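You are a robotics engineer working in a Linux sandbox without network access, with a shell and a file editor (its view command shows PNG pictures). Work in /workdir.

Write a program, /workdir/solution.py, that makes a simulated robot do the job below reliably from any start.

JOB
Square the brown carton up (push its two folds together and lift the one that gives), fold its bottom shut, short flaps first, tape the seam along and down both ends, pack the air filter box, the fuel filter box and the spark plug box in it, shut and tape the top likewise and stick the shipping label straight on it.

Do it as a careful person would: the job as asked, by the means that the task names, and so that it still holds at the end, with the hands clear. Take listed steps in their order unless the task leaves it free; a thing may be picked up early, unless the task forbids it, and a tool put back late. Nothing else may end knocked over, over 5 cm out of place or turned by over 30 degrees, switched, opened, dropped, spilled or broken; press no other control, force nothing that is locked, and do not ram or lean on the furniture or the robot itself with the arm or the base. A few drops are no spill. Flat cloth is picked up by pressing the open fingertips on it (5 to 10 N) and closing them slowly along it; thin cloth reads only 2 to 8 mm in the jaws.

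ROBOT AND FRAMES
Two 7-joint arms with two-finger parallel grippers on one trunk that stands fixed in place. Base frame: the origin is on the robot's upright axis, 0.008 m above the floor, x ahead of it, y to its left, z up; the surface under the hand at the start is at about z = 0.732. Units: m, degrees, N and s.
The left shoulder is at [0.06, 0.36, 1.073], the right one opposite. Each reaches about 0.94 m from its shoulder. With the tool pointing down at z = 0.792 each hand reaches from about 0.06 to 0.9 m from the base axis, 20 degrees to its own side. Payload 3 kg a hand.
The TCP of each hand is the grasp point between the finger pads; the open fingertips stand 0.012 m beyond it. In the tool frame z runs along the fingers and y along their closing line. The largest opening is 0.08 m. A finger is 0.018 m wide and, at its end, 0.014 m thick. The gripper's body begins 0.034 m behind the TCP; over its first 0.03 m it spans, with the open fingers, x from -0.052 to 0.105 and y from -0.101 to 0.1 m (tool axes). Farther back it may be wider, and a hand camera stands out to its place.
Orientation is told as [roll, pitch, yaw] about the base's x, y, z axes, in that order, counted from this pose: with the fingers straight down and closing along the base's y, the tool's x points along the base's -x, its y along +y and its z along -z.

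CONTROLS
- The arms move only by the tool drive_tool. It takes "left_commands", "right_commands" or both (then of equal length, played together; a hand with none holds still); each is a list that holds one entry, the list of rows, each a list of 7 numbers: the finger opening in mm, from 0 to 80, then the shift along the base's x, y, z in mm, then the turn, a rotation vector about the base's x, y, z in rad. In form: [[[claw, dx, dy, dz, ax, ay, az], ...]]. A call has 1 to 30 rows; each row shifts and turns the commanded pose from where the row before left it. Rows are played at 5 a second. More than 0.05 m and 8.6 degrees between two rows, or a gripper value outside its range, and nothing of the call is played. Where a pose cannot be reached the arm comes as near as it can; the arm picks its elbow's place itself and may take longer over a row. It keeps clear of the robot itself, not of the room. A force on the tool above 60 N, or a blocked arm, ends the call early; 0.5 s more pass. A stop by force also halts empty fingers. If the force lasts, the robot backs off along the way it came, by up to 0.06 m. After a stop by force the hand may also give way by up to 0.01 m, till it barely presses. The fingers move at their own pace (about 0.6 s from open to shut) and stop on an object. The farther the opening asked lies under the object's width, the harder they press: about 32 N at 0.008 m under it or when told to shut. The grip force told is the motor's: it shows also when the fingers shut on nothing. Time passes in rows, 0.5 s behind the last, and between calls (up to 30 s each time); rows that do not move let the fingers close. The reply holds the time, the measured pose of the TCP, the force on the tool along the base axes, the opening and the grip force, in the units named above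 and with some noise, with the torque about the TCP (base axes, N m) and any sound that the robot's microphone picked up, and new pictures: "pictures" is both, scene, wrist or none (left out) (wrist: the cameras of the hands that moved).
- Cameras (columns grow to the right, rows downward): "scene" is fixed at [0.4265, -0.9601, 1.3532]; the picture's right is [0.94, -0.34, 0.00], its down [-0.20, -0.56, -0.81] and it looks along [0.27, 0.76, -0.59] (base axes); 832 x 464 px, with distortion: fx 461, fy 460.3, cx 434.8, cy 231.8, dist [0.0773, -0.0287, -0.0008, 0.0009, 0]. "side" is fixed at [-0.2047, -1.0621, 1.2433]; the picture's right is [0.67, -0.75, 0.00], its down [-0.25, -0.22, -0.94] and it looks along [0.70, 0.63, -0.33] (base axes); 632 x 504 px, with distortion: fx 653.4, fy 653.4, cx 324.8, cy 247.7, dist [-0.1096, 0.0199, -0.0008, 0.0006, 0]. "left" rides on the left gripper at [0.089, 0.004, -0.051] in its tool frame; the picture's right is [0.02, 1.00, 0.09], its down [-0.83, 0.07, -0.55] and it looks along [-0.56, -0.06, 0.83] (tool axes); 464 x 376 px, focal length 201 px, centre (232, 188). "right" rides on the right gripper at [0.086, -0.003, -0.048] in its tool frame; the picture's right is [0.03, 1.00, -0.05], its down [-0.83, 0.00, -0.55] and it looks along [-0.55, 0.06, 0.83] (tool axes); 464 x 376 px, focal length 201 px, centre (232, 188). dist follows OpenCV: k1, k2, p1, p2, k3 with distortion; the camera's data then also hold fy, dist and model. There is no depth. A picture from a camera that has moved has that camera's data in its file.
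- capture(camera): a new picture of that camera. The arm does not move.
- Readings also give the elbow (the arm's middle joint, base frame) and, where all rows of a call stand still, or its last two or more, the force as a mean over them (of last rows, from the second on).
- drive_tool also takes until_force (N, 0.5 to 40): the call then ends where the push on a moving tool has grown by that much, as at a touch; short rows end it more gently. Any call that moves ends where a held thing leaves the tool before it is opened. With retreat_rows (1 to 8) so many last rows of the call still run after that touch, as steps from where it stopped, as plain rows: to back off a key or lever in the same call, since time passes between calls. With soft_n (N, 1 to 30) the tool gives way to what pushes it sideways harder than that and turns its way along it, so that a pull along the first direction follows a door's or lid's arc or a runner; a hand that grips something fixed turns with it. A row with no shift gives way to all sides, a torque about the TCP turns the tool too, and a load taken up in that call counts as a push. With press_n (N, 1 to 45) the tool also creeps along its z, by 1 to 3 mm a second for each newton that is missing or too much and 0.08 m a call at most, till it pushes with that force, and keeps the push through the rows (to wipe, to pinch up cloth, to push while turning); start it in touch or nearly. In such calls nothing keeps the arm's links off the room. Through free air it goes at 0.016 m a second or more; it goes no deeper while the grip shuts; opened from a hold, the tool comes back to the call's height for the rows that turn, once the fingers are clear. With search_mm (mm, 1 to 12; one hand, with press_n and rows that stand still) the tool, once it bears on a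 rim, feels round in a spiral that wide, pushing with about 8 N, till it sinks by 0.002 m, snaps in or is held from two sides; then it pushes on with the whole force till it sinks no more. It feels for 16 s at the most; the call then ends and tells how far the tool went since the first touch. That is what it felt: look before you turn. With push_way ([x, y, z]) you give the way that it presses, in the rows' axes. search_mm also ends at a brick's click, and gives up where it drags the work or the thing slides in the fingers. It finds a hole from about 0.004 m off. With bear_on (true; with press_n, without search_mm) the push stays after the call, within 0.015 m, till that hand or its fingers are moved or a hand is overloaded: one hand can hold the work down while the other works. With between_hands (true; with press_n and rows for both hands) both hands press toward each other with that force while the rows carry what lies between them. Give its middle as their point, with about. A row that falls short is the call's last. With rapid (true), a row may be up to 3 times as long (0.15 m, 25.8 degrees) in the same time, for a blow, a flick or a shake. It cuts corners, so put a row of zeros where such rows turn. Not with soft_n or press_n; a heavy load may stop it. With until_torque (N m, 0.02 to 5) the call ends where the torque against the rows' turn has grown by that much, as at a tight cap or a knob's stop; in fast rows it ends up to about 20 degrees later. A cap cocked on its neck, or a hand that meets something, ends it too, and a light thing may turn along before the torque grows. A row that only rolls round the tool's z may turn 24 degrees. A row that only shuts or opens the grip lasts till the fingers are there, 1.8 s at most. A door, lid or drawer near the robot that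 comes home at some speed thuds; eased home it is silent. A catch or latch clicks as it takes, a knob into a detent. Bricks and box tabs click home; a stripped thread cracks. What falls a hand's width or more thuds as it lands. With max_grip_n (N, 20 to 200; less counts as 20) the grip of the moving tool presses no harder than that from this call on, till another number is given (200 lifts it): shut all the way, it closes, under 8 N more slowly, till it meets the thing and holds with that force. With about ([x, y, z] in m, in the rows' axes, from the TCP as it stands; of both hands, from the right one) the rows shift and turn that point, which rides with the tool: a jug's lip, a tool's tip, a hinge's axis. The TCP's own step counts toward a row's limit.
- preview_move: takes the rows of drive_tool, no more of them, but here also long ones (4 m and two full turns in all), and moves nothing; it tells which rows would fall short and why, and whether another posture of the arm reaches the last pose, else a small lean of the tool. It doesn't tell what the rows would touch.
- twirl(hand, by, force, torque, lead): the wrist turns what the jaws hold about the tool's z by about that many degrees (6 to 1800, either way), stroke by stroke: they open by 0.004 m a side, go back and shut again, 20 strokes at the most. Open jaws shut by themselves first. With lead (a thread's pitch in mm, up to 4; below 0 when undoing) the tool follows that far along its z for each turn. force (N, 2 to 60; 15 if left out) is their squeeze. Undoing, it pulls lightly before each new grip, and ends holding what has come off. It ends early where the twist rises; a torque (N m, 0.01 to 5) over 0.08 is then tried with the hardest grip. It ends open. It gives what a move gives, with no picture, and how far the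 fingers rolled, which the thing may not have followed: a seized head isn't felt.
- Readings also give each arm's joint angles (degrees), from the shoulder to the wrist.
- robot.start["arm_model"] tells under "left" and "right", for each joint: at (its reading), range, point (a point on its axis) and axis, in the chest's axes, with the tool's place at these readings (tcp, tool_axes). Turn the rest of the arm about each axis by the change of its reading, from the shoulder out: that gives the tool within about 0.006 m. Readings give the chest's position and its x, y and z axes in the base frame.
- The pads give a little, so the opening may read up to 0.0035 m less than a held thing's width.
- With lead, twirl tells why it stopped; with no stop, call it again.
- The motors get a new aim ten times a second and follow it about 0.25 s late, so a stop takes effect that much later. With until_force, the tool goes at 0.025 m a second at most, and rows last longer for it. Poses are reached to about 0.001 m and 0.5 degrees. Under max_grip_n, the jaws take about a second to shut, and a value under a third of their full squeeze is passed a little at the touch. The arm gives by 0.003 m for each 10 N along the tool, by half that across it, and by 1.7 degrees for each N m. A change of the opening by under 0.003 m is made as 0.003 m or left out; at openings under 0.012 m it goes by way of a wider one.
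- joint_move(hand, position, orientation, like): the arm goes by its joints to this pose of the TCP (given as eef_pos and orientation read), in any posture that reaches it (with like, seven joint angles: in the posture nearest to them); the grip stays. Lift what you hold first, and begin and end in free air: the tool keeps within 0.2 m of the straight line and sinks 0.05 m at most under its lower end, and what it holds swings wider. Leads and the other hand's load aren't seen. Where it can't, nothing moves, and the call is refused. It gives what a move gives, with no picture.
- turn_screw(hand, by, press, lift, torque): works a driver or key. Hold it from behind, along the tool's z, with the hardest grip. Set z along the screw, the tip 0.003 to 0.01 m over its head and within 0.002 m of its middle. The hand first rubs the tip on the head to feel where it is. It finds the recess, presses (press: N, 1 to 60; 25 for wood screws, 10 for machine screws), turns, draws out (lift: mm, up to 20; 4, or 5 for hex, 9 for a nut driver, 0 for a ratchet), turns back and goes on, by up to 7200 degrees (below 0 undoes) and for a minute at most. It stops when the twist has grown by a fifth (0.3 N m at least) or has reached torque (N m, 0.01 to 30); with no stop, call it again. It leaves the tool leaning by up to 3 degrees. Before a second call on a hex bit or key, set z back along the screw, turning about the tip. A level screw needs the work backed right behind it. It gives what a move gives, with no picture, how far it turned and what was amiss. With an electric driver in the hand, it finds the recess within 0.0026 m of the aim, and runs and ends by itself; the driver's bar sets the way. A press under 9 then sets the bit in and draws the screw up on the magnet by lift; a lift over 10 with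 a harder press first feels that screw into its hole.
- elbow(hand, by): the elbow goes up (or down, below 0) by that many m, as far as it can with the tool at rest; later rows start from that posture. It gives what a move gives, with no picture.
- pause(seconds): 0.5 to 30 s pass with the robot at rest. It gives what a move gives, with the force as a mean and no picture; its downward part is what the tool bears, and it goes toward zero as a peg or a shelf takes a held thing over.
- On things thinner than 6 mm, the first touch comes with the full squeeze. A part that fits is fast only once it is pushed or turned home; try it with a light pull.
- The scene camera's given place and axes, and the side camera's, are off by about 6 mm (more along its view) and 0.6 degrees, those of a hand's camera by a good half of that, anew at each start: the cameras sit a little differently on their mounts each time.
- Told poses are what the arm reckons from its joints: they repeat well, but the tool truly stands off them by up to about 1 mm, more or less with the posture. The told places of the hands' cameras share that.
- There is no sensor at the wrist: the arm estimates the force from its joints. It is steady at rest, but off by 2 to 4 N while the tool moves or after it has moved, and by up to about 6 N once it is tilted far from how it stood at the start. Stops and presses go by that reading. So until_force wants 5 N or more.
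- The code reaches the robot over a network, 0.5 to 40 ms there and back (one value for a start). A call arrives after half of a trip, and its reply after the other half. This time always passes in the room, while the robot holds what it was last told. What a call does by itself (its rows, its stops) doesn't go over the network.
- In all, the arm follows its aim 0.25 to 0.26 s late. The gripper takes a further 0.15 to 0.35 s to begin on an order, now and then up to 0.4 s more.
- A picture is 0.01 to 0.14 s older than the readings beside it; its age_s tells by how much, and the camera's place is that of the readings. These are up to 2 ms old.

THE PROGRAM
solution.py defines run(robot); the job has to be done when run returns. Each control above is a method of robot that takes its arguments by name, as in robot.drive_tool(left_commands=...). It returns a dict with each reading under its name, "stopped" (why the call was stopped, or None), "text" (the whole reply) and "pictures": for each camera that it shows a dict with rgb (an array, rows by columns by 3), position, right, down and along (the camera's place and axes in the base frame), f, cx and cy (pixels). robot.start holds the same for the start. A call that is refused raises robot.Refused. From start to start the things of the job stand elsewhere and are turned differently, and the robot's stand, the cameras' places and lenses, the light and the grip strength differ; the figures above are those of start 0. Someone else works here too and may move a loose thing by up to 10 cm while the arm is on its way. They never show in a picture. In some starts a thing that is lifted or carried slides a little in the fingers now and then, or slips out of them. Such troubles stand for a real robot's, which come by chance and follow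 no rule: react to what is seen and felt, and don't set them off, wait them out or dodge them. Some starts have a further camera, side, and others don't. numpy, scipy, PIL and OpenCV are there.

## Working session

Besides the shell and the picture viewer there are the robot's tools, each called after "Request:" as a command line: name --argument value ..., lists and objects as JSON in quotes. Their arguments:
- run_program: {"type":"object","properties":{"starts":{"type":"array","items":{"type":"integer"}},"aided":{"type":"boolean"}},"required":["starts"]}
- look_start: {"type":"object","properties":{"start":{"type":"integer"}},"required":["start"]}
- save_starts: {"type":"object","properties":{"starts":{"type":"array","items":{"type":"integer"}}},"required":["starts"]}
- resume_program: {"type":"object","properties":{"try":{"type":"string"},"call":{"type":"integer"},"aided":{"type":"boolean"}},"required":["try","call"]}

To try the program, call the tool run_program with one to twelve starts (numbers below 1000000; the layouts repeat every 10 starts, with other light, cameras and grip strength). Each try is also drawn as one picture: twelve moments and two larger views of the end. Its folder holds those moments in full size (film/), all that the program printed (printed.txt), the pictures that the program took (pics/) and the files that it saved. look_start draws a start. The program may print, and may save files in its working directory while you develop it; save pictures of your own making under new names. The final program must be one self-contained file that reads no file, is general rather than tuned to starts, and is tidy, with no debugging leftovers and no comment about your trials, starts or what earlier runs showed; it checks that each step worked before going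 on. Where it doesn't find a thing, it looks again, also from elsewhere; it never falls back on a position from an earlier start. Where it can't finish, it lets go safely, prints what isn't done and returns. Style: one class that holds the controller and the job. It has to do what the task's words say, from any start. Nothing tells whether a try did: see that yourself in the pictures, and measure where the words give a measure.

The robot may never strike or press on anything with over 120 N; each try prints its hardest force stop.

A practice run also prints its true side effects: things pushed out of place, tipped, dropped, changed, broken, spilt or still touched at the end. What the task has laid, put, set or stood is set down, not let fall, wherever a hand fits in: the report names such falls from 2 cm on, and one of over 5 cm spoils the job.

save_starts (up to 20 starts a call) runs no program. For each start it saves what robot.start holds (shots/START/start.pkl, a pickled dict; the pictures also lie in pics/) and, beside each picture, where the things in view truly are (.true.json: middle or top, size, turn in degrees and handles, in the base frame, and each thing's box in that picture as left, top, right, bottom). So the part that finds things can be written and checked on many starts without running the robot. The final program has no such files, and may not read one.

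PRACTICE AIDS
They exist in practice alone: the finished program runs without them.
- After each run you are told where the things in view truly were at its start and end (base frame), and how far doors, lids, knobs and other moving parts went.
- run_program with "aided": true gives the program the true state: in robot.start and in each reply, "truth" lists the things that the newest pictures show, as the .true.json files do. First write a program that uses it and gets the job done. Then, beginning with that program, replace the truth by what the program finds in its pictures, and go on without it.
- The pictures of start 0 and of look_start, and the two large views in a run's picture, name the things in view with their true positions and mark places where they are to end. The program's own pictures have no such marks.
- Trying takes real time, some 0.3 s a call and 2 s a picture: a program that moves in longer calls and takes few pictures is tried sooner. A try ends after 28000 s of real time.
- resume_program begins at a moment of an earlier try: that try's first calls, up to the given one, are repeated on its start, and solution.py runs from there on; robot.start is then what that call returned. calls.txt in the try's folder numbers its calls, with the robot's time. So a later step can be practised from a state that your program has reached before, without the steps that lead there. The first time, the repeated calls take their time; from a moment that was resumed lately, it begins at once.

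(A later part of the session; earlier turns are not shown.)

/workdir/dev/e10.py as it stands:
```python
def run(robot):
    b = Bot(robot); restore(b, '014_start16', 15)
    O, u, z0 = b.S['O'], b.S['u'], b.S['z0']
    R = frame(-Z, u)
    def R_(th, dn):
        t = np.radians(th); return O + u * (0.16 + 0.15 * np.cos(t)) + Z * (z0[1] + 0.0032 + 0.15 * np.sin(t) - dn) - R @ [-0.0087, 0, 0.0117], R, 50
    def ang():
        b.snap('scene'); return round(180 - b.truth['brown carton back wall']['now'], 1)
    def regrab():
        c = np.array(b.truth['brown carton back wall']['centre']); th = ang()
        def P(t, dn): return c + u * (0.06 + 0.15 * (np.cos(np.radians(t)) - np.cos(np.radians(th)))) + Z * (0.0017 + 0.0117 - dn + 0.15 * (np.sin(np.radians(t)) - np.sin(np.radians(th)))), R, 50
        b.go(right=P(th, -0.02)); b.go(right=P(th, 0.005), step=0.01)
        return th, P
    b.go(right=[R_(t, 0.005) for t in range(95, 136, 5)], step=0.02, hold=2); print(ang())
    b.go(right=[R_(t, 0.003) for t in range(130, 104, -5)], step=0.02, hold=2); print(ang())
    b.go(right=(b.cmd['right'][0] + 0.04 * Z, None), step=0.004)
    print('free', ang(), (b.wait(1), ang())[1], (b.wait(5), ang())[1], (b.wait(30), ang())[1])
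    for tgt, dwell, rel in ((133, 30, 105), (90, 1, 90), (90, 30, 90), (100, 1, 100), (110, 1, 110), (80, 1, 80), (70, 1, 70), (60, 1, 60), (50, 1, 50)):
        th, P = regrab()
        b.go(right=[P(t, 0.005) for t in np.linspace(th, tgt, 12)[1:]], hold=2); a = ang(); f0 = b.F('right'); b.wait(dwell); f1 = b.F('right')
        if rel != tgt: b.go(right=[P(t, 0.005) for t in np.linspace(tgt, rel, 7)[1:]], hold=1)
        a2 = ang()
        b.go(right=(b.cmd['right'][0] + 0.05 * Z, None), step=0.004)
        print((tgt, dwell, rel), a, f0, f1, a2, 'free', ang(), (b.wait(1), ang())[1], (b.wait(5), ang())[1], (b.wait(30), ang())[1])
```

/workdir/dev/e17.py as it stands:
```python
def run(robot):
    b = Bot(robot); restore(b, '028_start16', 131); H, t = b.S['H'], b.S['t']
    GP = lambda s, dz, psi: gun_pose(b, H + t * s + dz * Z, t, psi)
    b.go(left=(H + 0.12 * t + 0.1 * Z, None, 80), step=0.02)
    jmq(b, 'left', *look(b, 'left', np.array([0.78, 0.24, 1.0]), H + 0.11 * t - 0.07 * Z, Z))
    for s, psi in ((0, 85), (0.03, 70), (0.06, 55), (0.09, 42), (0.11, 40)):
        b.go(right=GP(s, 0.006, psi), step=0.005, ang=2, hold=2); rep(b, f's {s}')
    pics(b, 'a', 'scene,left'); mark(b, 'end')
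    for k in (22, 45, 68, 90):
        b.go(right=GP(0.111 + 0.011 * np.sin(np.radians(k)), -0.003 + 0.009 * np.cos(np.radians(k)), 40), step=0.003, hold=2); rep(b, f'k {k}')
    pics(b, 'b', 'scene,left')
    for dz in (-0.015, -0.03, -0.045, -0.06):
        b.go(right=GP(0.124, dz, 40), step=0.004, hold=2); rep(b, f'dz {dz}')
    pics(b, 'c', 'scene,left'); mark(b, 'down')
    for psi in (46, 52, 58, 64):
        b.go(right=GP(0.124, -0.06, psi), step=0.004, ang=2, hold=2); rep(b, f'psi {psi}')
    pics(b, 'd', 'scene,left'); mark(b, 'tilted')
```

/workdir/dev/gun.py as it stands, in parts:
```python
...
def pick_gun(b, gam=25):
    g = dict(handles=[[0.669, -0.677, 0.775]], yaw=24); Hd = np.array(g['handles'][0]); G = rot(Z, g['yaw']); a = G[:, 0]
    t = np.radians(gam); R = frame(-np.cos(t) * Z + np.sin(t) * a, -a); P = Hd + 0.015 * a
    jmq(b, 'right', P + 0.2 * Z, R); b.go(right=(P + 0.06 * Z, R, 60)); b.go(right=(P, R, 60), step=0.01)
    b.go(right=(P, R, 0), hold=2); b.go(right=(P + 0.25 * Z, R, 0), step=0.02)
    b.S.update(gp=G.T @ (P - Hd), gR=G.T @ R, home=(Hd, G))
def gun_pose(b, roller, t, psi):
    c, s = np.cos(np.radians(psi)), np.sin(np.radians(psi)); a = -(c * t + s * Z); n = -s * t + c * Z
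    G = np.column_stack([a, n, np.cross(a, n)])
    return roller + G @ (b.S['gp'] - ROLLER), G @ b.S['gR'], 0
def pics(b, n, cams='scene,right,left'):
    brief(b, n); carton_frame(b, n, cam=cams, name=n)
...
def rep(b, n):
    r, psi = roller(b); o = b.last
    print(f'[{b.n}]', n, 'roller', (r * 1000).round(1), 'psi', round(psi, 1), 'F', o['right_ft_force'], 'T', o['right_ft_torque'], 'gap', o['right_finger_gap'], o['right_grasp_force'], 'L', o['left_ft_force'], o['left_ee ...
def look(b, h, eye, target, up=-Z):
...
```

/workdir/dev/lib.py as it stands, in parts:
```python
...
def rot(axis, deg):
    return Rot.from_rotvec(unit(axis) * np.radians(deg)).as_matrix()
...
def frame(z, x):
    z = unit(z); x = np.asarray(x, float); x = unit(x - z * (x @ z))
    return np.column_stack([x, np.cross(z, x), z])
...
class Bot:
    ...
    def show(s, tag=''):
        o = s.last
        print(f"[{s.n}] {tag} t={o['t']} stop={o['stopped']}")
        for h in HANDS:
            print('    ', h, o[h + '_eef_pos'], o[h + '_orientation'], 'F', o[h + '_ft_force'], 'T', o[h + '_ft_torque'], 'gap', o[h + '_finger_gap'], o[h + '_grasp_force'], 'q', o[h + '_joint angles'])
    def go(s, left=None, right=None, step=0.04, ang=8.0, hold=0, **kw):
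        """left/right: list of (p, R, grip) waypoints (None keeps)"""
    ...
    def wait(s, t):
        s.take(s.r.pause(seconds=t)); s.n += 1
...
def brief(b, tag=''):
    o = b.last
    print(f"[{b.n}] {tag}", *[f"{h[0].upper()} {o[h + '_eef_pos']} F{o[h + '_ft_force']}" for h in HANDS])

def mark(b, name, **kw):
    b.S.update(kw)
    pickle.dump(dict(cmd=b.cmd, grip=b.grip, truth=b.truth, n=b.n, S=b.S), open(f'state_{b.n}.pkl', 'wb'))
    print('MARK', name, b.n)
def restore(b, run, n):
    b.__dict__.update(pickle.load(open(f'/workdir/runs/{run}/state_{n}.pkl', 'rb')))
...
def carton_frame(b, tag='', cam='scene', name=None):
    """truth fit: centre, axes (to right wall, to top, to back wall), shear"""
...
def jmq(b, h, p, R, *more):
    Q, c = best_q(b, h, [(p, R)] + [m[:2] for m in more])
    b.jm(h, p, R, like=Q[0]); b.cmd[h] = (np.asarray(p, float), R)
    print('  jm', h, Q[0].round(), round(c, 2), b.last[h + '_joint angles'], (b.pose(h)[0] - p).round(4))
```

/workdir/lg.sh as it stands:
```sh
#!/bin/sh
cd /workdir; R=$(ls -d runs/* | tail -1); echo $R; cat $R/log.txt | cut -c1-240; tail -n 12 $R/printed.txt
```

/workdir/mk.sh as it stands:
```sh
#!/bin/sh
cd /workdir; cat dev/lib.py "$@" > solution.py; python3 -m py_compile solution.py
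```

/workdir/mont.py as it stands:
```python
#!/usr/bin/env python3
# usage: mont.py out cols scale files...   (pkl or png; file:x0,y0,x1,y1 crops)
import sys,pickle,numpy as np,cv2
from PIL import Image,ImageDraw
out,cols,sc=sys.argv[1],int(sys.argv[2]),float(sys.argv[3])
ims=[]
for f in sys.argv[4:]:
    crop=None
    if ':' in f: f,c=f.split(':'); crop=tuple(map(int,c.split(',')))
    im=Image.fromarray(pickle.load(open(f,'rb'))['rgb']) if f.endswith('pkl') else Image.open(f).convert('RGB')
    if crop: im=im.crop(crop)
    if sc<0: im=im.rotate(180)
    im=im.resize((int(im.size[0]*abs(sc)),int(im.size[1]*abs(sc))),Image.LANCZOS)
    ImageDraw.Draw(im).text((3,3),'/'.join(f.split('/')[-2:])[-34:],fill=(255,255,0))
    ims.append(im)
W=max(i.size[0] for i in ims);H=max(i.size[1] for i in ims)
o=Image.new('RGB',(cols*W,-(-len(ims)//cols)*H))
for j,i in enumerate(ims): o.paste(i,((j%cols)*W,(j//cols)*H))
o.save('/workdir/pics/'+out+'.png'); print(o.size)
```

```bash
cd /workdir && ./lg.sh
```

```text
runs/030_start16
   TEXT ['taken']
  jm left [   7.   38.    4.   74.   27.   80. -117.] 0.01 [7.9, 38.0, 2.5, 74.6, 28.2, 79.5, -117.1] [-0.0006  0.0003 -0.0002]
   TEXT ['heard: rip, rip']
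[134] s 0 roller [-0.3  0.1 12.2] psi 85.0 F [2.0, -0.6, 17.4] T [-0.23, 0.01, -0.09] gap 0.022 59.1 L [0.8, 1.2, -0.2] 1.0026
   TEXT ['heard: rip']
[135] s 0.03 roller [21.5 -1.3 12.9] psi 67.8 F [1.7, -2.0, 15.3] T [-1.07, 0.05, 0.1] gap 0.022 58.8 L [0.4, 2.0, 0.7] 1.0026
   TEXT ['heard: rip']
[136] s 0.06 roller [52.8 -2.2 12.2] psi 52.9 F [1.2, -0.4, 6.7] T [-1.2, -0.19, 0.03] gap 0.0218 59.2 L [0.1, 1.5, 0.5] 1.0025
   TEXT ['heard: rip, rip']
[137] s 0.09 roller [85.3 -2.6 12.3] psi 40.2 F [1.5, 0.3, 5.7] T [-1.17, -0.14, -0.03] gap 0.0218 59.0 L [0.8, 1.6, 0.6] 1.0024
   TEXT ['heard: rip']
[138] s 0.11 roller [105.5  -2.5  12.5] psi 38.2 F [1.1, -0.4, 5.3] T [-1.17, -0.12, 0.11] gap 0.0218 58.7 L [0.8, 1.3, 0.4] 1.0024
[138] a L [0.7307, 0.1515, 1.0024] F[0.8, 1.3, 0.4] R [0.6229, 0.1186, 1.0964] F[1.1, -0.4, 5.3]
  CARTON a [ 0.6398 -0.1378  0.8731] u [ 0.073 -0.997  0.01 ] top [-0.   -0.01 -1.  ] th 89.8 {'bb': 90.3, 'bt': 1.5, 'fb': 90.3, 'lb': 90.1, 'rb': 90.1}
MARK end 140
[141] k 22 roller [109.8  -2.5  12.7] psi 38.0 F [0.9, 0.1, 6.0] T [-1.18, -0.05, -0.02] gap 0.0218 58.9 L [1.0, 0.8, 0.5] 1.0023
[142] k 45 roller [112.4  -2.8  12.4] psi 37.7 F [1.0, -0.4, 7.3] T [-1.33, -0.15, 0.12] gap 0.0218 59.2 L [1.0, 0.8, 0.5] 1.0023
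[143] k 68 roller [114.3  -2.5  12. ] psi 37.2 F [1.0, 0.1, 9.2] T [-1.64, -0.2, 0.12] gap 0.0218 59.6 L [1.1, 0.7, 0.5] 1.0023
[144] k 90 roller [113.3  -2.8  11.2] psi 36.5 F [0.9, 0.0, 12.1] T [-1.96, -0.08, 0.16] gap 0.022 59.4 L [1.1, 0.7, 0.5] 1.0024
[144] b L [0.7307, 0.1514, 1.0024] F[1.1, 0.7, 0.5] R [0.6217, 0.131, 1.0904] F[0.9, 0.0, 12.1]
  CARTON b [ 0.6394 -0.1344  0.876 ] u [ 0.073 -0.997  0.038] top [ 0.002 -0.038 -0.999] th 89.8 {'bb': 90.3, 'bt': 1.5, 'fb': 90.3, 'lb': 90.1, 'rb': 90.1}
[147] dz -0.015 roller [114.8  -4.1   2.9] psi 35.9 F [1.3, 2.6, 15.2] T [-2.38, -0.23, 0.31] gap 0.0229 59.4 L [1.0, 0.8, 0.5] 1.0024
[148] dz -0.03 roller [112.6  -5.   -9.6] psi 35.3 F [1.0, 3.1, 16.7] T [-2.83, -0.18, 0.34] gap 0.0242 58.3 L [1.0, 0.9, 0.5] 1.0024
   TEXT ['heard: rip']
[149] dz -0.045 roller [111.1  -5.9 -21.8] psi 34.6 F [0.8, 3.6, 17.8] T [-2.99, -0.48, 0.26] gap 0.0259 58.7 L [0.8, 1.0, 1.0] 1.0024
[150] dz -0.06 roller [109.   -6.3 -34.4] psi 34.1 F [2.5, 3.3, 18.6] T [-3.32, -0.3, 0.28] gap 0.0275 58.9 L [0.9, 1.0, 1.0] 1.0024
[150] c L [0.7306, 0.1514, 1.0024] F[0.9, 1.0, 1.0] R [0.6217, 0.1331, 1.0378] F[2.5, 3.3, 18.6]
  CARTON c [ 0.6385 -0.1395  0.8721] u [ 0.076 -0.997  0.   ] top [-0.001 -0.    -1.   ] th 89.8 {'bb': 90.4, 'bt': 0.5, 'fb': 90.3, 'lb': 90.1, 'rb': 90.1}
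MARK down 152
   TEXT ['heard: rip']
[153] psi 46 roller [107.9  -5.8 -35.5] psi 39.9 F [2.0, 5.1, 17.6] T [-3.5, -0.43, 0.0] gap 0.0282 59.5 L [0.8, 0.9, 0.9] 1.0024
[154] psi 52 roller [106.3  -6.1 -35.8] psi 45.6 F [2.3, 5.5, 20.1] T [-3.96, -0.53, -0.05] gap 0.0289 59.4 L [0.9, 0.3, 0.4] 1.0025
   TEXT ['heard: rip']
[155] psi 58 roller [103.5  -6.5 -36.3] psi 51.3 F [3.3, 4.3, 23.7] T [-4.06, -0.53, 0.16] gap 0.0298 58.9 L [1.3, 0.1, 0.5] 1.0025
   TEXT ['heard: rip']
[156] psi 64 roller [ 99.1  -6.5 -36.6] psi 56.4 F [2.9, 4.2, 26.6] T [-4.38, -0.52, 0.05] gap 0.0307 59.2 L [1.5, 0.1, 0.5] 1.0025
[156] d L [0.7304, 0.1514, 1.0025] F[1.5, 0.1, 0.5] R [0.6261, 0.0548, 1.0873] F[2.9, 4.2, 26.6]
  CARTON d [ 0.6329 -0.1394  0.8719] u [ 0.072 -0.997 -0.   ] top [ 0.002  0.001 -1.   ] th 89.8 {'bb': 90.4, 'bt': -3.7, 'fb': 90.3, 'lb': 90.3, 'rb': 90.4}
MARK tilted 158
```

```bash
cd /workdir && R=$(ls -d runs/* | tail -1); python mont.py m 2 -1.6 $R/{a,c}left.pkl; python mont.py m2 2 2 $R/{a,c}scene.pkl:180,60,560,380; python mont.py m 1 1 pics/m.png pics/m2.png
```

```text
(1484, 601)
(1520, 640)
(1520, 1280)
```

View /workdir/pics/m.png

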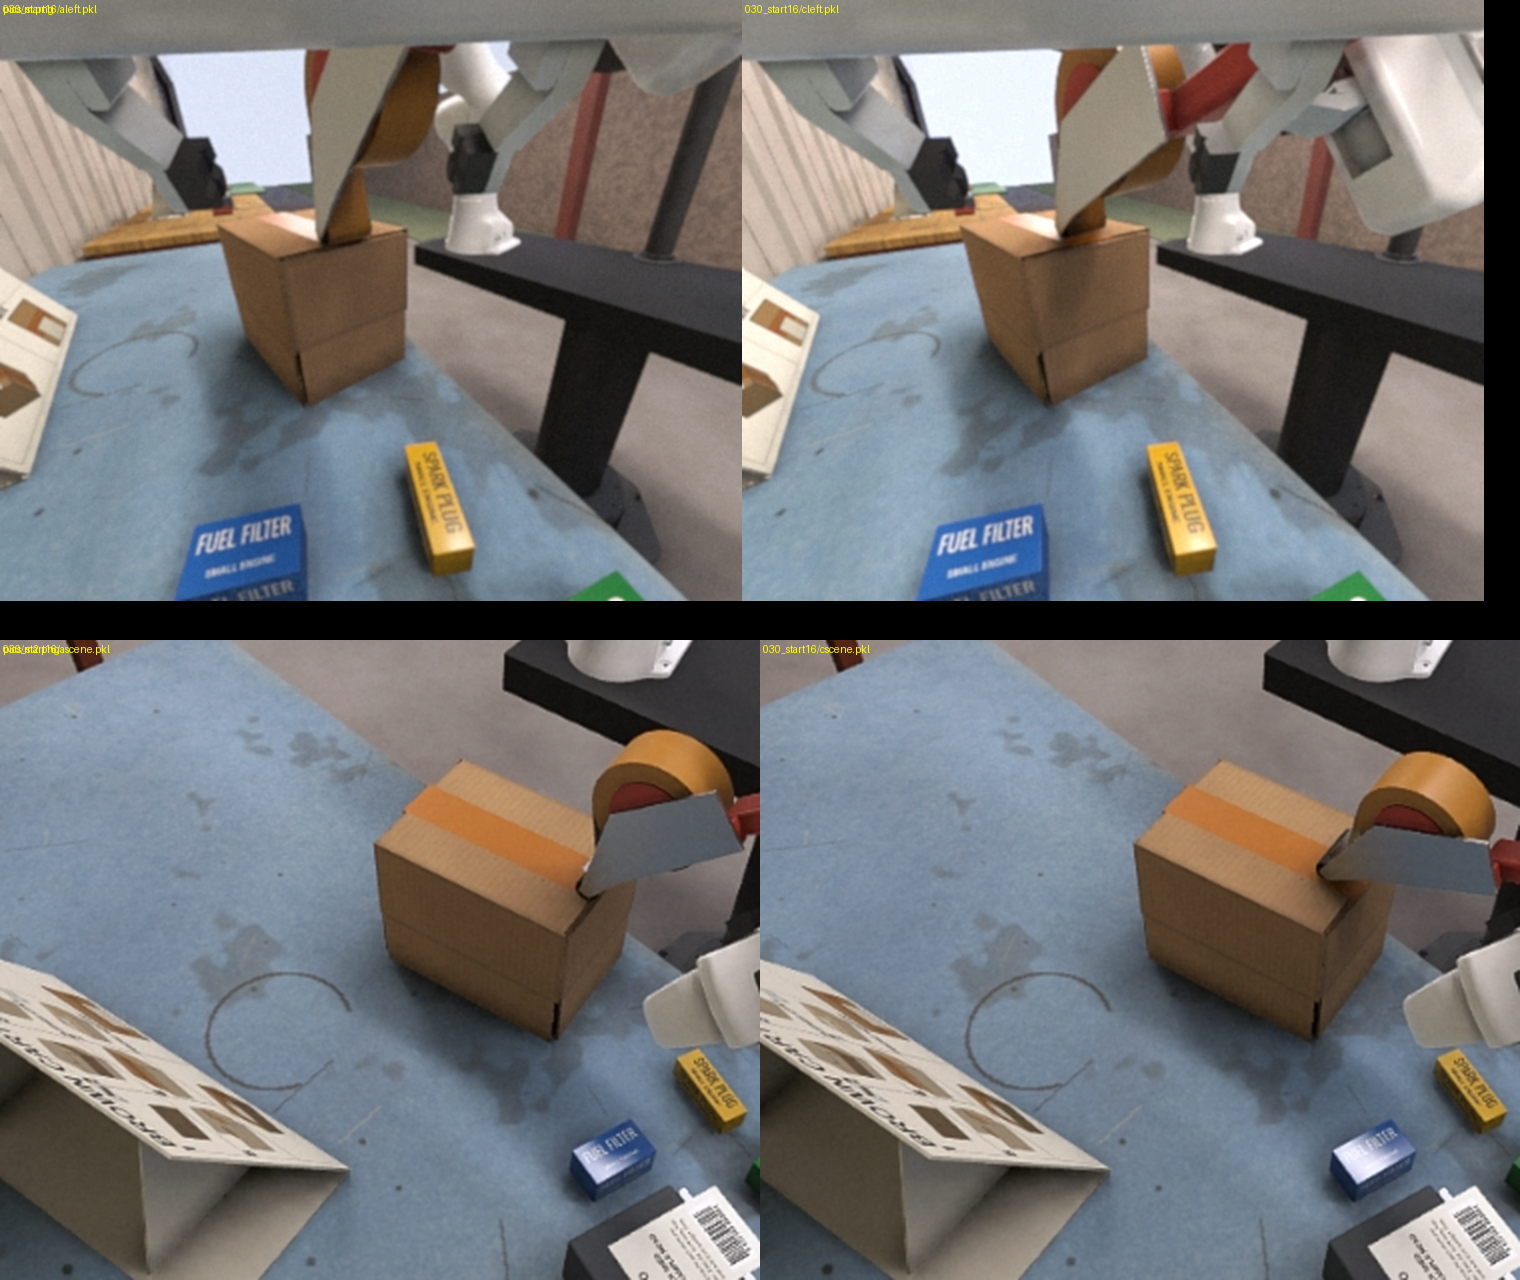

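View /workdir/pics/map.png

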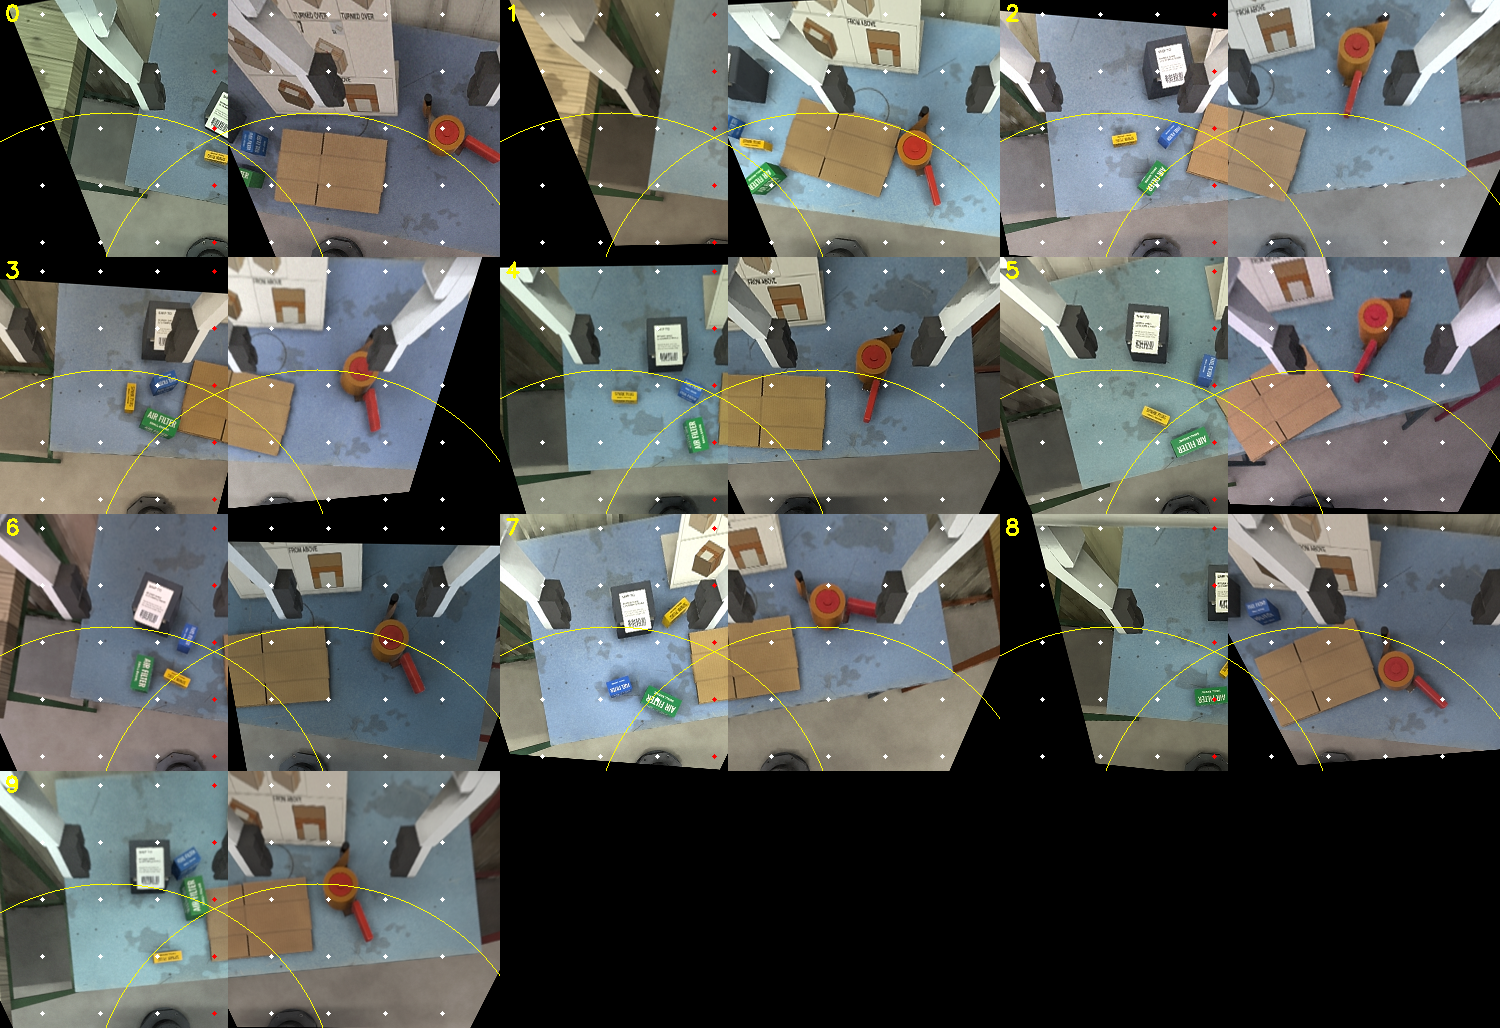

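```bash
cd /workdir
cat dev/map.py; cat dev/e8.py dev/e9.py dev/e13.py dev/e14.py
```

```text
import sys; sys.path.insert(0,'/workdir/dev')
from vis import *
T=[]
for i in range(10):
    d=f'/workdir/runs/003_start{i}/'
    t=json.load(open(d+'truth.json'))
    if isinstance(t,list): t={a['name']:a for a in t}
    zt=t['brown carton']['foot_top_z'][0]
    s=0.0035; nu,nv=int(1.75/s),int(0.9/s)
    a=ortho(load(d+'l.pkl'),[1.25,0.75,zt],[0,-s,0],[-s,0,0],nu,nv); b=ortho(load(d+'r.pkl'),[1.25,0.75,zt],[0,-s,0],[-s,0,0],nu,nv)
    k=int((0.75+0.05)/s); a[:,k:]=b[:,k:]
    a=a.copy()
    px=lambda x,y:(int((0.75-y)/s),int((1.25-x)/s))
    for y in (0.36,-0.36): cv2.circle(a,px(0.06,y),int(0.8/s),(255,255,0),1)
    for x in (0.4,0.6,0.8,1.0,1.2):
        for y in np.arange(-0.8,0.7,0.2): cv2.circle(a,px(x,y),2,(255,0,0) if abs(y)<0.01 else (255,255,255),-1)
    cv2.putText(a,str(i),(5,20),0,0.7,(255,255,0),2)
    T.append(a)
T+= [0*a,0*a]
save('map',np.vstack([np.hstack(T[i:i+3]) for i in range(0,12,3)]))
def square(b, shift=0.07, over=176):
    c = b.truth['brown carton']; zt = c['foot_top_z'][0]; yaw = c['yaw']
    O = np.array(c['centre']); O[2] = 0; u = rot(Z, yaw) @ X; w = np.cross(Z, u)
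    def edge(side, be, uu, h):
        be = np.radians(be); R = frame(-np.cos(be) * Z - side * np.sin(be) * u, side * u)
        return O + u * uu + Z * (h + z0[side]) - R @ [-0.0087, 0, 0.0117], R, 50
    z0 = {-1: zt, 1: zt}
    b.go(left=edge(-1, 0, -0.125, 0.08), right=edge(1, 0, 0.275, 0.08))
    b.go(left=edge(-1, 0, -0.125, 0.008), right=edge(1, 0, 0.275, 0.008))
    for h, sd in (('left', -1), ('right', 1)):
        b.go(**{h: (b.cmd[h][0] - 0.02 * Z, None)}, until_force=6, step=0.003); b.go(**{h: (b.cmd[h][0] - 0.001 * Z, None)}, hold=1)
        z0[sd] = b.pose(h)[0][2] - 0.0117
    bl, hl, br, hr = 9, 0.0035, 15, 0.007
    b.go(left=edge(-1, bl, -0.116, hl + 0.001), right=edge(1, br, 0.266, hr), hold=1)
    b.go(left=edge(-1, bl, -0.107, hl), right=edge(1, br, 0.257, hr), step=0.004, hold=1)
    b.go(left=edge(-1, bl, -0.102, hl), right=edge(1, br, 0.252, hr + 0.006), step=0.004, hold=1)
    def sh(th): return shift * (1 - np.cos(np.radians(min(th, 90))))
    def R_(th, sq, dn, be):
        t = np.radians(th); return edge(1, be, sh(th) + 0.11 + 0.15 * np.cos(t) - sq, 0.0032 + 0.15 * np.sin(t) - dn)
    T = (6, 9, 12, 16, 20)
    b.go(left=[edge(-1, bl, -0.104 + sh(t), hl) for t in T], right=[R_(t, 0.007, 0.002, 15) for t in T], step=0.01)
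    T = (25, 30, 35, 40, 45, 50)
    b.go(left=[edge(-1, 15, -0.107 + sh(t), hl) for t in T], right=[R_(t, 0.004, 0.002 + (t - 20) / 30 * 0.004, 15 - (t - 20) / 2) for t in T], step=0.02)
    T = range(55, 91, 5)
    b.go(left=[edge(-1, 15, -0.107 + sh(t) - max(0, t - 66) * 0.0011, hl) for t in T], right=[R_(t, 0.002, 0.007, 0) for t in T], step=0.02, hold=2)
    brief(b, '90'); carton_state(b, '90')
    b.go(left=[edge(-1, 15, -0.145 + shift, 0.02), edge(-1, 0, -0.19 + shift, 0.2), edge(-1, 0, -0.35, 0.25)])
    brief(b, '90'); carton_state(b, '90')
    mark(b, 'sq90', O=O, u=u, z0=z0)
    for T in (range(95, 136, 5),):
        b.go(right=[R_(t, 0, 0.006 * np.sin(np.radians(t)) , 0) for t in T], step=0.02, hold=2)
        brief(b, T[-1]); carton_state(b, T[-1], name='a')
    b.wait(30); b.wait(30)
    b.go(right=[R_(t, 0, 0.004, 0) for t in list(range(130, 94, -5)) + [92]], step=0.02, hold=1)
    b.go(right=(b.cmd['right'][0] + 0.06 * Z, None), step=0.01)
    brief(b, 'rel'); carton_state(b, 'rel', name='c')
    mark(b, 'squared')
def run8(robot):
    b = Bot(robot)
    square(b)
    b.wait(20); carton_state(b, 'rel')
def clamp(C, u, side, a, gap, de=10, op=50):
    inw = -side * u; de = np.radians(de); d = rot(u, a) @ -Z
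    R = frame(inw * np.cos(de) + d * np.sin(de), -d)
    return C + side * u * (0.1135 + gap) - R @ [0.0087, 0, 0.0117], R, op
def turn90(b, C, u, a0, C1, zt, g=-0.008):
    both = lambda L, **k: b.go(left=[clamp(c, u, -1, a, g) for c, a, g in L], right=[clamp(c, u, 1, a, g) for c, a, g in L], **k)
    for h, sd in (('left', -1), ('right', 1)):
        jmq(b, h, *clamp(C + 0.2 * Z, u, sd, a0, 0.06)[:2], clamp(C, u, sd, a0, 0), clamp(C1, u, sd, a0 - 45, 0), clamp(C1, u, sd, a0 - 90, 0))
    both([(C + 0.03 * Z, a0, 0.04), (C, a0, 0.015)]); b.show('pre')
    both([(C, a0, g)], step=0.006, hold=2); brief(b, 'sq'); carton_frame(b, 'sq', name='g')
    top = C * [1, 1, 0] + Z * (zt + 0.17); top1 = C1 * [1, 1, 0] + Z * (zt + 0.17)
    both([(top, a0, g)] + [(top + (top1 - top) * k / 20, a0 - 4.5 * k, g) for k in range(1, 21)], step=0.012, hold=2)
    b.show('turned'); carton_frame(b, 'turned', name='t')
    both([(C1 + 0.001 * Z, a0 - 90, g)], step=0.008, hold=2); brief(b, 'down')
    both([(C1, a0 - 90, 0.015)], step=0.006); both([(C1 + 0.1 * Z, a0 - 90, 0.06), (C1 + 0.2 * Z, a0 - 90, 0.08)])
    return carton_frame(b, 'stood', name='s')
def run(robot):
    b = Bot(robot); restore(b, '016_start16', 22); zt = 0.746
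    C, R, th = carton_frame(b, 'lying')
    b.go(right=(b.cmd['right'][0] + 0.1 * Z + 0.1 * R[:, 0], None))
    turn90(b, C, R[:, 0], 20, np.array([0.64, -0.14, zt + 0.1255]), zt)
    mark(b, 'stood', zt=zt)
def short_pose(H, u, side, du, dz, lean=20):
    out = side * u; t = np.radians(lean); z = -np.cos(t) * Z - np.sin(t) * out
    R = frame(z, -np.cross(Z, u)); yin = -np.cos(t) * out + np.sin(t) * Z
    return H + out * (0.11 + du) + dz * Z - 0.0117 * z - 0.04 * yin, R, 80
def on_flap(phi, r=0.028, lean=20):
    t = np.radians(phi); l = np.radians(lean); k = 0.0125 * (phi < 90 - lean); r += k
    return -r * np.sin(t) + 0.0035 * np.cos(t) + k * np.cos(l), r * np.cos(t) + 0.0035 * np.sin(t) - k * np.sin(l)
def run(robot):
    b = Bot(robot); restore(b, '021_start16', 35); zt = 0.746
    C, R, th = carton_frame(b); u = R[:, 0]; H = C + 0.047 * Z
    both = lambda L, **k: b.go(left=[short_pose(H, u, -1, *a) for a in L], right=[short_pose(H, u, 1, *a) for a in L], **k)
    for h, sd in (('left', -1), ('right', 1)): jmq(b, h, *short_pose(H, u, sd, 0.07, 0.12)[:2])
    both([(0.06, 0.04)], hold=2); brief(b)
    both([on_flap(p) for p in range(0, 91, 10)], step=0.008, hold=2); brief(b); carton_frame(b, name='a')
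    for phi in range(100, 180, 10):
        both([on_flap(phi)], step=0.003, hold=2); brief(b, phi); carton_frame(b, name='b')
        if max(np.linalg.norm(b.F(h)) for h in HANDS) > 17: break
    both([on_flap(phi - 10)], step=0.006); carton_frame(b, 'again'); b.wait(30)
    both([on_flap(p) for p in range(phi - 10, 70, -10)] + [(-0.02, 0.06), (0.06, 0.13)], step=0.01); carton_frame(b, 'free', name='c')
    mark(b, 'short')
def long_pose(H, u, side, sw, beta, gap, op, r=0.055, de=15):
    w = np.cross(Z, u) * sw; t = np.radians(beta); rad = np.cos(t) * Z - np.sin(t) * w
    de = np.radians(de); R = frame(-side * u * np.cos(de) - rad * np.sin(de), rad)
    return H + 0.0767 * w + r * rad + side * u * (0.11 + gap), R, op
def fold_long(b, C, u, top=75):
    H = C + 0.0505 * Z
    both = lambda L, **k: b.go(left=[long_pose(H, u, -1, 1, *a) for a in L], right=[long_pose(H, u, 1, -1, *a) for a in L], **k)
    for h, sd in (('left', -1), ('right', 1)):
        p, R, _ = long_pose(H, u, sd, -sd, 0, 0.08, 50); jmq(b, h, p + 0.05 * Z, R, long_pose(H, u, sd, -sd, top, 0, 50))
    both([(0, 0.03, 50), (0, -0.012, 50)], step=0.02); both([(0, -0.012, 0)], hold=2, max_grip_n=20); brief(b); carton_frame(b, name='a')
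    both([(t, -0.012, 0) for t in range(5, top + 1, 5)], hold=2); b.show(); carton_frame(b, name='b')
    b.wait(20)
    both([(t, -0.012, 0) for t in range(top - 5, 44, -5)]); both([(45, -0.012, 30)], hold=1); both([(45, 0.06, 30)], step=0.02, max_grip_n=200)
    carton_frame(b, name='c')
def run(robot):
    b = Bot(robot); restore(b, '023_start16', 62); zt = 0.746
    C, R, th = carton_frame(b); u = R[:, 0]
    fold_long(b, C, u)
    b.go(left=(b.cmd['left'][0] + 0.12 * Z, None), right=(b.cmd['right'][0] + 0.12 * Z, None))
    mark(b, 'long')
    C, R, th = carton_frame(b); u = R[:, 0]; H = C + 0.0522 * Z
    jmq(b, 'left', H + 0.15 * Z, frame(-Z, -u))
    b.go(left=(H + 0.06 * Z, None, 80), hold=2); brief(b)
    for dz in (0.02, 0.005, 0.0, -0.004, -0.008, -0.012):
        b.go(left=(H + (0.0117 + dz) * Z, None, 80), step=0.005, hold=2); brief(b, dz); carton_frame(b, name='d')
    b.wait(30); brief(b)
    b.go(left=(H + 0.12 * Z, None, 80), step=0.01); carton_frame(b, name='e')
    mark(b, 'pressed')
```

```bash
cd /workdir && cat > dev/e18.py <<'E'
def flap_pose(H, out, du, dz, lean=20, xdir=-X):
    t = np.radians(lean); z = -np.cos(t) * Z - np.sin(t) * out; x = np.cross(Z, out); x = x * np.sign(x @ xdir)
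    R = frame(z, x); yin = -np.cos(t) * out + np.sin(t) * Z
    return H + out * du + dz * Z - 0.0117 * z - 0.04 * yin, R, 80
def on_flap(phi, r=0.028, lean=20):
    t = np.radians(phi); l = np.radians(lean); k = 0.0125 * (phi < 90 - lean); r += k
    return -r * np.sin(t) + 0.0017 * np.cos(t) + k * np.cos(l), r * np.cos(t) + 0.0017 * np.sin(t) - k * np.sin(l)
def run(robot):
    b = Bot(robot); restore(b, '023_start16', 62); zt = 0.746
    C, R, th = carton_frame(b); u = R[:, 0]; w = np.cross(Z, u)
    b.go(right=(b.cmd['right'][0] + 0.05 * Z + 0.1 * u, None))
    P = C + 0.0767 * w + 0.108 * Z; Rg = frame(-Z, -u)
    jmq(b, 'left', P + 0.08 * Z, Rg); b.go(left=(P, Rg, 40), step=0.02); b.go(left=(P, Rg, 0), hold=2, max_grip_n=20)
    C1 = np.array([0.66, -0.12, C[2]]); A = 66
    b.go(left=[(C + (C1 - C) * k + rot(Z, A * k) @ (P - C) + 0.001 * Z, rot(Z, A * k) @ Rg, 0) for k in np.linspace(0, 1, 23)], hold=2)
    brief(b); carton_frame(b, 'yawed', name='y')
    b.go(left=(None, None, 40), hold=2, max_grip_n=200); b.go(left=(b.cmd['left'][0] + 0.08 * Z, None))
    C, R, th = carton_frame(b, 'free'); u = R[:, 0]; w = np.cross(Z, u); H = C + 0.0505 * Z
    both = lambda L, **k: b.go(left=[flap_pose(H + 0.0767 * w, w, *a) for a in L], right=[flap_pose(H - 0.0767 * w, -w, *a) for a in L], **k)
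    for h, sd in (('left', 1), ('right', -1)): jmq(b, h, *flap_pose(H + 0.0767 * w * sd, w * sd, 0.07, 0.12)[:2])
    both([(0.05, 0.045)], hold=2); brief(b)
    both([on_flap(p, 0.032) for p in range(0, 101, 10)], step=0.008, hold=2); brief(b); carton_frame(b, name='a')
    b.wait(20)
    both([on_flap(p, 0.032) for p in range(90, 30, -10)] + [(0.06, 0.13)], step=0.01)
    C, R, th = carton_frame(b, 'free', name='c'); u = R[:, 0]; H = C + 0.0522 * Z; t = -u; w = np.cross(Z, u)
    mark(b, 'long')
    pick_gun(b)
    GP = lambda s, dz, psi: gun_pose(b, H + t * s + dz * Z, t, psi)
    jmq(b, 'left', H + 0.08 * t + 0.1 * Z, frame(-Z, t)); b.go(left=(H + 0.08 * t - 0.001 * Z, None, 80), step=0.008, hold=1)
    jmq(b, 'right', *GP(-0.16, 0.06, 96)[:2], GP(-0.125, -0.045, 96), GP(0, 0.012, 70), GP(0.125, -0.04, 40))
    b.go(right=GP(-0.15, -0.05, 96), hold=2); b.show(); pics(b, 'a', 'scene')
    mark(b, 'ready', H=H, t=t)
    b.go(right=GP(-0.119, -0.05, 96), step=0.004, hold=2); rep(b, 'wall')
    b.go(right=GP(-0.119, -0.004, 96), step=0.005, hold=2); rep(b, 'up')
    b.go(right=[GP(-0.122, 0.005, 96), GP(-0.119, 0.012, 96), GP(-0.110, 0.013, 96), GP(-0.105, 0.009, 96), GP(-0.02, 0.009, 96)], step=0.005, hold=2); rep(b, 'top')
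    b.go(left=[(H + 0.08 * t + 0.05 * Z, None, 80), (H + 0.08 * t + 0.06 * Z + 0.2 * w, None, 80)], step=0.015)
    b.go(right=[GP(-0.02 + 0.07 * k, 0.009 - 0.003 * k, 96 - 54 * k) for k in np.linspace(0, 1, 25)], hold=2); rep(b, 'top'); b.show()
    Rh = frame(-Z * np.cos(0.45) - w * np.sin(0.45), -w); Ph = H - 0.04 * t + 0.05 * w
    jmq(b, 'left', Ph + 0.12 * w + 0.07 * Z, Rh); b.go(left=(Ph + 0.04 * Z, Rh, 80)); b.go(left=(Ph + 0.005 * Z, Rh, 80), step=0.005, hold=2); b.show()
    pics(b, 'b', 'scene,left'); mark(b, 'held')
    b.go(right=GP(0.112, 0.006, 42), step=0.005, hold=2); rep(b, 'end')
    b.go(right=[GP(0.122, 0.008, 42), GP(0.131, 0.004, 42), GP(0.131, -0.006, 42)], step=0.003, hold=2); rep(b, 'corner')
    for dz in (-0.012, -0.03, -0.045):
        b.go(right=GP(0.122, dz, 42), step=0.004, hold=2); rep(b, f'dz {dz}')
    pics(b, 'c', 'scene'); mark(b, 'down'); b.show()
    for psi in (48, 54, 60, 66):
        b.go(right=GP(0.124, -0.045, psi), step=0.004, ang=2, hold=2); rep(b, f'psi {psi}')
        if np.linalg.norm(b.last['right_ft_torque']) > 1.6: break
    pics(b, 'd', 'scene'); mark(b, 'tilted')
E
./mk.sh dev/gun.py dev/e18.py
```

```text
(no output)
```

Request:
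resume_program --try "023_start16" --call 62 --aided true

```text
start 16: the program crashed; ended at 180 s after 3 calls; force stops 0; side effects: none; picture: runs/031_start16/film.png
truly, at the start (base frame, m): brown carton middle [0.703, -0.138, 0.747], turned -86.0 degrees; air filter box middle [0.68, 0.252, 0.765], turned 167.0 degrees; brown carton inside top [0.658, -0.141, 0.824], turned -86.0 degrees; fuel filter box middle [0.796, 0.106, 0.765], turned 158.0 degrees; spark plug box middle [0.667, 0.14, 0.759], turned 64.0 degrees; shipping label middle [0.857, 0.215, 0.821], turned -112.0 degrees; brown carton back bottom flap middle [0.625, -0.294, 0.756], turned to 0.0 degrees (shut 90.0, open 0.0); brown carton right bottom flap middle [0.632, -0.328, 0.75], turned to -0.0 degrees (shut 90.0, open 0.0); brown carton back wall middle [0.714, -0.287, 0.756], turned to 178.0 degrees (shut 90.0, open 0.0); brown carton right wall middle [0.716, -0.322, 0.75], turned to 2.0 degrees (shut 90.0, open 0.0); brown carton front bottom flap middle [0.614, -0.144, 0.747], turned to 0.0 degrees (shut 90.0, open 0.0); brown carton left bottom flap middle [0.616, -0.109, 0.754], turned to 0.0 degrees (shut 90.0, open 0.0); brown carton back top flap middle [0.802, -0.281, 0.756], turned to 0.0 degrees (shut 90.0, open 0.0); brown carton left wall middle [0.7, -0.103, 0.754], turned to 2.0 degrees (shut 90.0, open 0.0); brown carton right top flap middle [0.801, -0.316, 0.75], turned to -0.0 degrees (shut 90.0, open 0.0); label feeder middle [0.881, 0.205, 0.783], turned -112.0 degrees
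truly, at the end (base frame, m): brown carton middle [0.564, -0.146, 0.872], turned -86.0 degrees; air filter box middle [0.68, 0.252, 0.765], turned 167.0 degrees; brown carton inside top [0.64, -0.14, 0.917], turned -86.0 degrees; fuel filter box middle [0.796, 0.106, 0.765], turned 158.0 degrees; spark plug box middle [0.667, 0.14, 0.759], turned 64.0 degrees; shipping label middle [0.857, 0.215, 0.821], turned -112.0 degrees; brown carton left bottom flap middle [0.635, -0.067, 0.921], turned to 86.9 degrees (shut 90.0, open 0.0); brown carton left wall middle [0.633, -0.029, 0.872], turned to 89.8 degrees (shut 90.0, open 0.0); brown carton front bottom flap middle [0.564, -0.146, 0.961], turned to 0.0 degrees (shut 90.0, open 0.0); brown carton back bottom flap middle [0.717, -0.135, 0.961], turned to 0.0 degrees (shut 90.0, open 0.0); brown carton left top flap middle [0.633, -0.029, 0.787], turned to -0.0 degrees (shut 90.0, open 0.0); brown carton back wall middle [0.717, -0.135, 0.872], turned to 90.2 degrees (shut 90.0, open 0.0); brown carton right bottom flap middle [0.646, -0.214, 0.921], turned to 86.6 degrees (shut 90.0, open 0.0); brown carton right wall middle [0.648, -0.252, 0.872], turned to 89.8 degrees (shut 90.0, open 0.0); brown carton front top flap middle [0.565, -0.146, 0.783], turned to 1.2 degrees (shut 90.0, open 0.0); brown carton back top flap middle [0.717, -0.135, 0.783], turned to 0.1 degrees (shut 90.0, open 0.0)
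truly, parts that move: brown carton back bottom flap turns from 90 (shut) to 0 (open) degrees: 0 at the start, 0 to 0 on the way, 0 at the end; brown carton right bottom flap turns from 90 (shut) to 0 (open) degrees: -0 at the start, -0 to 86.6 on the way, 86.6 at the end; brown carton back wall turns from 90 (shut) to 0 (open) degrees: 178 at the start, 90.2 to 178 on the way, 90.2 at the end; brown carton right wall turns from 90 (shut) to 0 (open) degrees: 2 at the start, 2 to 89.8 on the way, 89.8 at the end; brown carton front bottom flap turns from 90 (shut) to 0 (open) degrees: 0 at the start, 0 to 0 on the way, 0 at the end; brown carton left bottom flap turns from 90 (shut) to 0 (open) degrees: 0 at the start, 0 to 86.9 on the way, 86.9 at the end; brown carton back top flap turns from 90 (shut) to 0 (open) degrees: 0 at the start, 0 to 0.1 on the way, 0.1 at the end; brown carton left wall turns from 90 (shut) to 0 (open) degrees: 2 at the start, 2 to 89.8 on the way, 89.8 at the end
Traceback (most recent call last):
  File "solution.py", line 233, in run
    jmq(b, 'left', P + 0.08 * Z, Rg); b.go(left=(P, Rg, 40), step=0.02); b.go(left=(P, Rg, 0), hold=2, max_grip_n=20)
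    ~~~^^^^^^^^^^^^^^^^^^^^^^^^^^^^^
  File "solution.py", line 194, in jmq
    b.jm(h, p, R, like=Q[0]); b.cmd[h] = (np.asarray(p, float), R)
    ~~~~^^^^^^^^^^^^^^^^^^^^
  File "solution.py", line 89, in jm
    o = s.take(s.r.joint_move(hand=h, position=list(map(float, p)), orientation=list(map(float, R2rpy(R))), **kw)); s.n += 1
               ~~~~~~~~~~~~~~^^^^^^^^^^^^^^^^^^^^^^^^^^^^^^^^^^^^^^^^^^^^^^^^^^^^^^^^^^^^^^^^^^^^^^^^^^^^^^^^^^^^
Refused: it found no way there; nothing moved
```

```bash
cd /workdir && ./lg.sh
```

```text
runs/031_start16
   TEXT ['taken']
  CARTON  [ 0.6405 -0.1405  0.872 ] u [ 0.069 -0.998  0.   ] top [ 0.001 -0.    -1.   ] th 89.8 {'ft': 1.2, 'lb': 86.9, 'rb': 86.6}
  File "solution.py", line 194, in jmq
    b.jm(h, p, R, like=Q[0]); b.cmd[h] = (np.asarray(p, float), R)
    ~~~~^^^^^^^^^^^^^^^^^^^^
  File "solution.py", line 89, in jm
    o = s.take(s.r.joint_move(hand=h, position=list(map(float, p)), orientation=list(map(float, R2rpy(R))), **kw)); s.n += 1
               ~~~~~~~~~~~~~~^^^^^^^^^^^^^^^^^^^^^^^^^^^^^^^^^^^^^^^^^^^^^^^^^^^^^^^^^^^^^^^^^^^^^^^^^^^^^^^^^^^^
           ~~~~~~~~~~~~^^
Refused: it found no way there; nothing moved
```

```bash
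cd /workdir && python - <<'E'
s=open('dev/e18.py').read()
i=s.index("    b.go(right=(b.cmd['right'][0] + 0.05"); j=s.index("    C, R, th = carton_frame(b, 'free'); u")
blk=s[i:j]
new=blk.replace("b.go(right=(b.cmd['right'][0] + 0.05 * Z + 0.1 * u, None))","b.go(LEFT=(b.cmd['LEFT'][0] + 0.05 * Z - 0.12 * u, None))").replace('left','right').replace('LEFT','left').replace("C + 0.0767 * w + 0.108","C - 0.0767 * w + 0.108").replace("frame(-Z, -u)","frame(-Z, u)").replace("0.66, -0.12","0.66, -0.08")
open('dev/e18.py','w').write(s[:i]+new+s[j:])
E
./mk.sh dev/gun.py dev/e18.py
```

```text
(no output)
```

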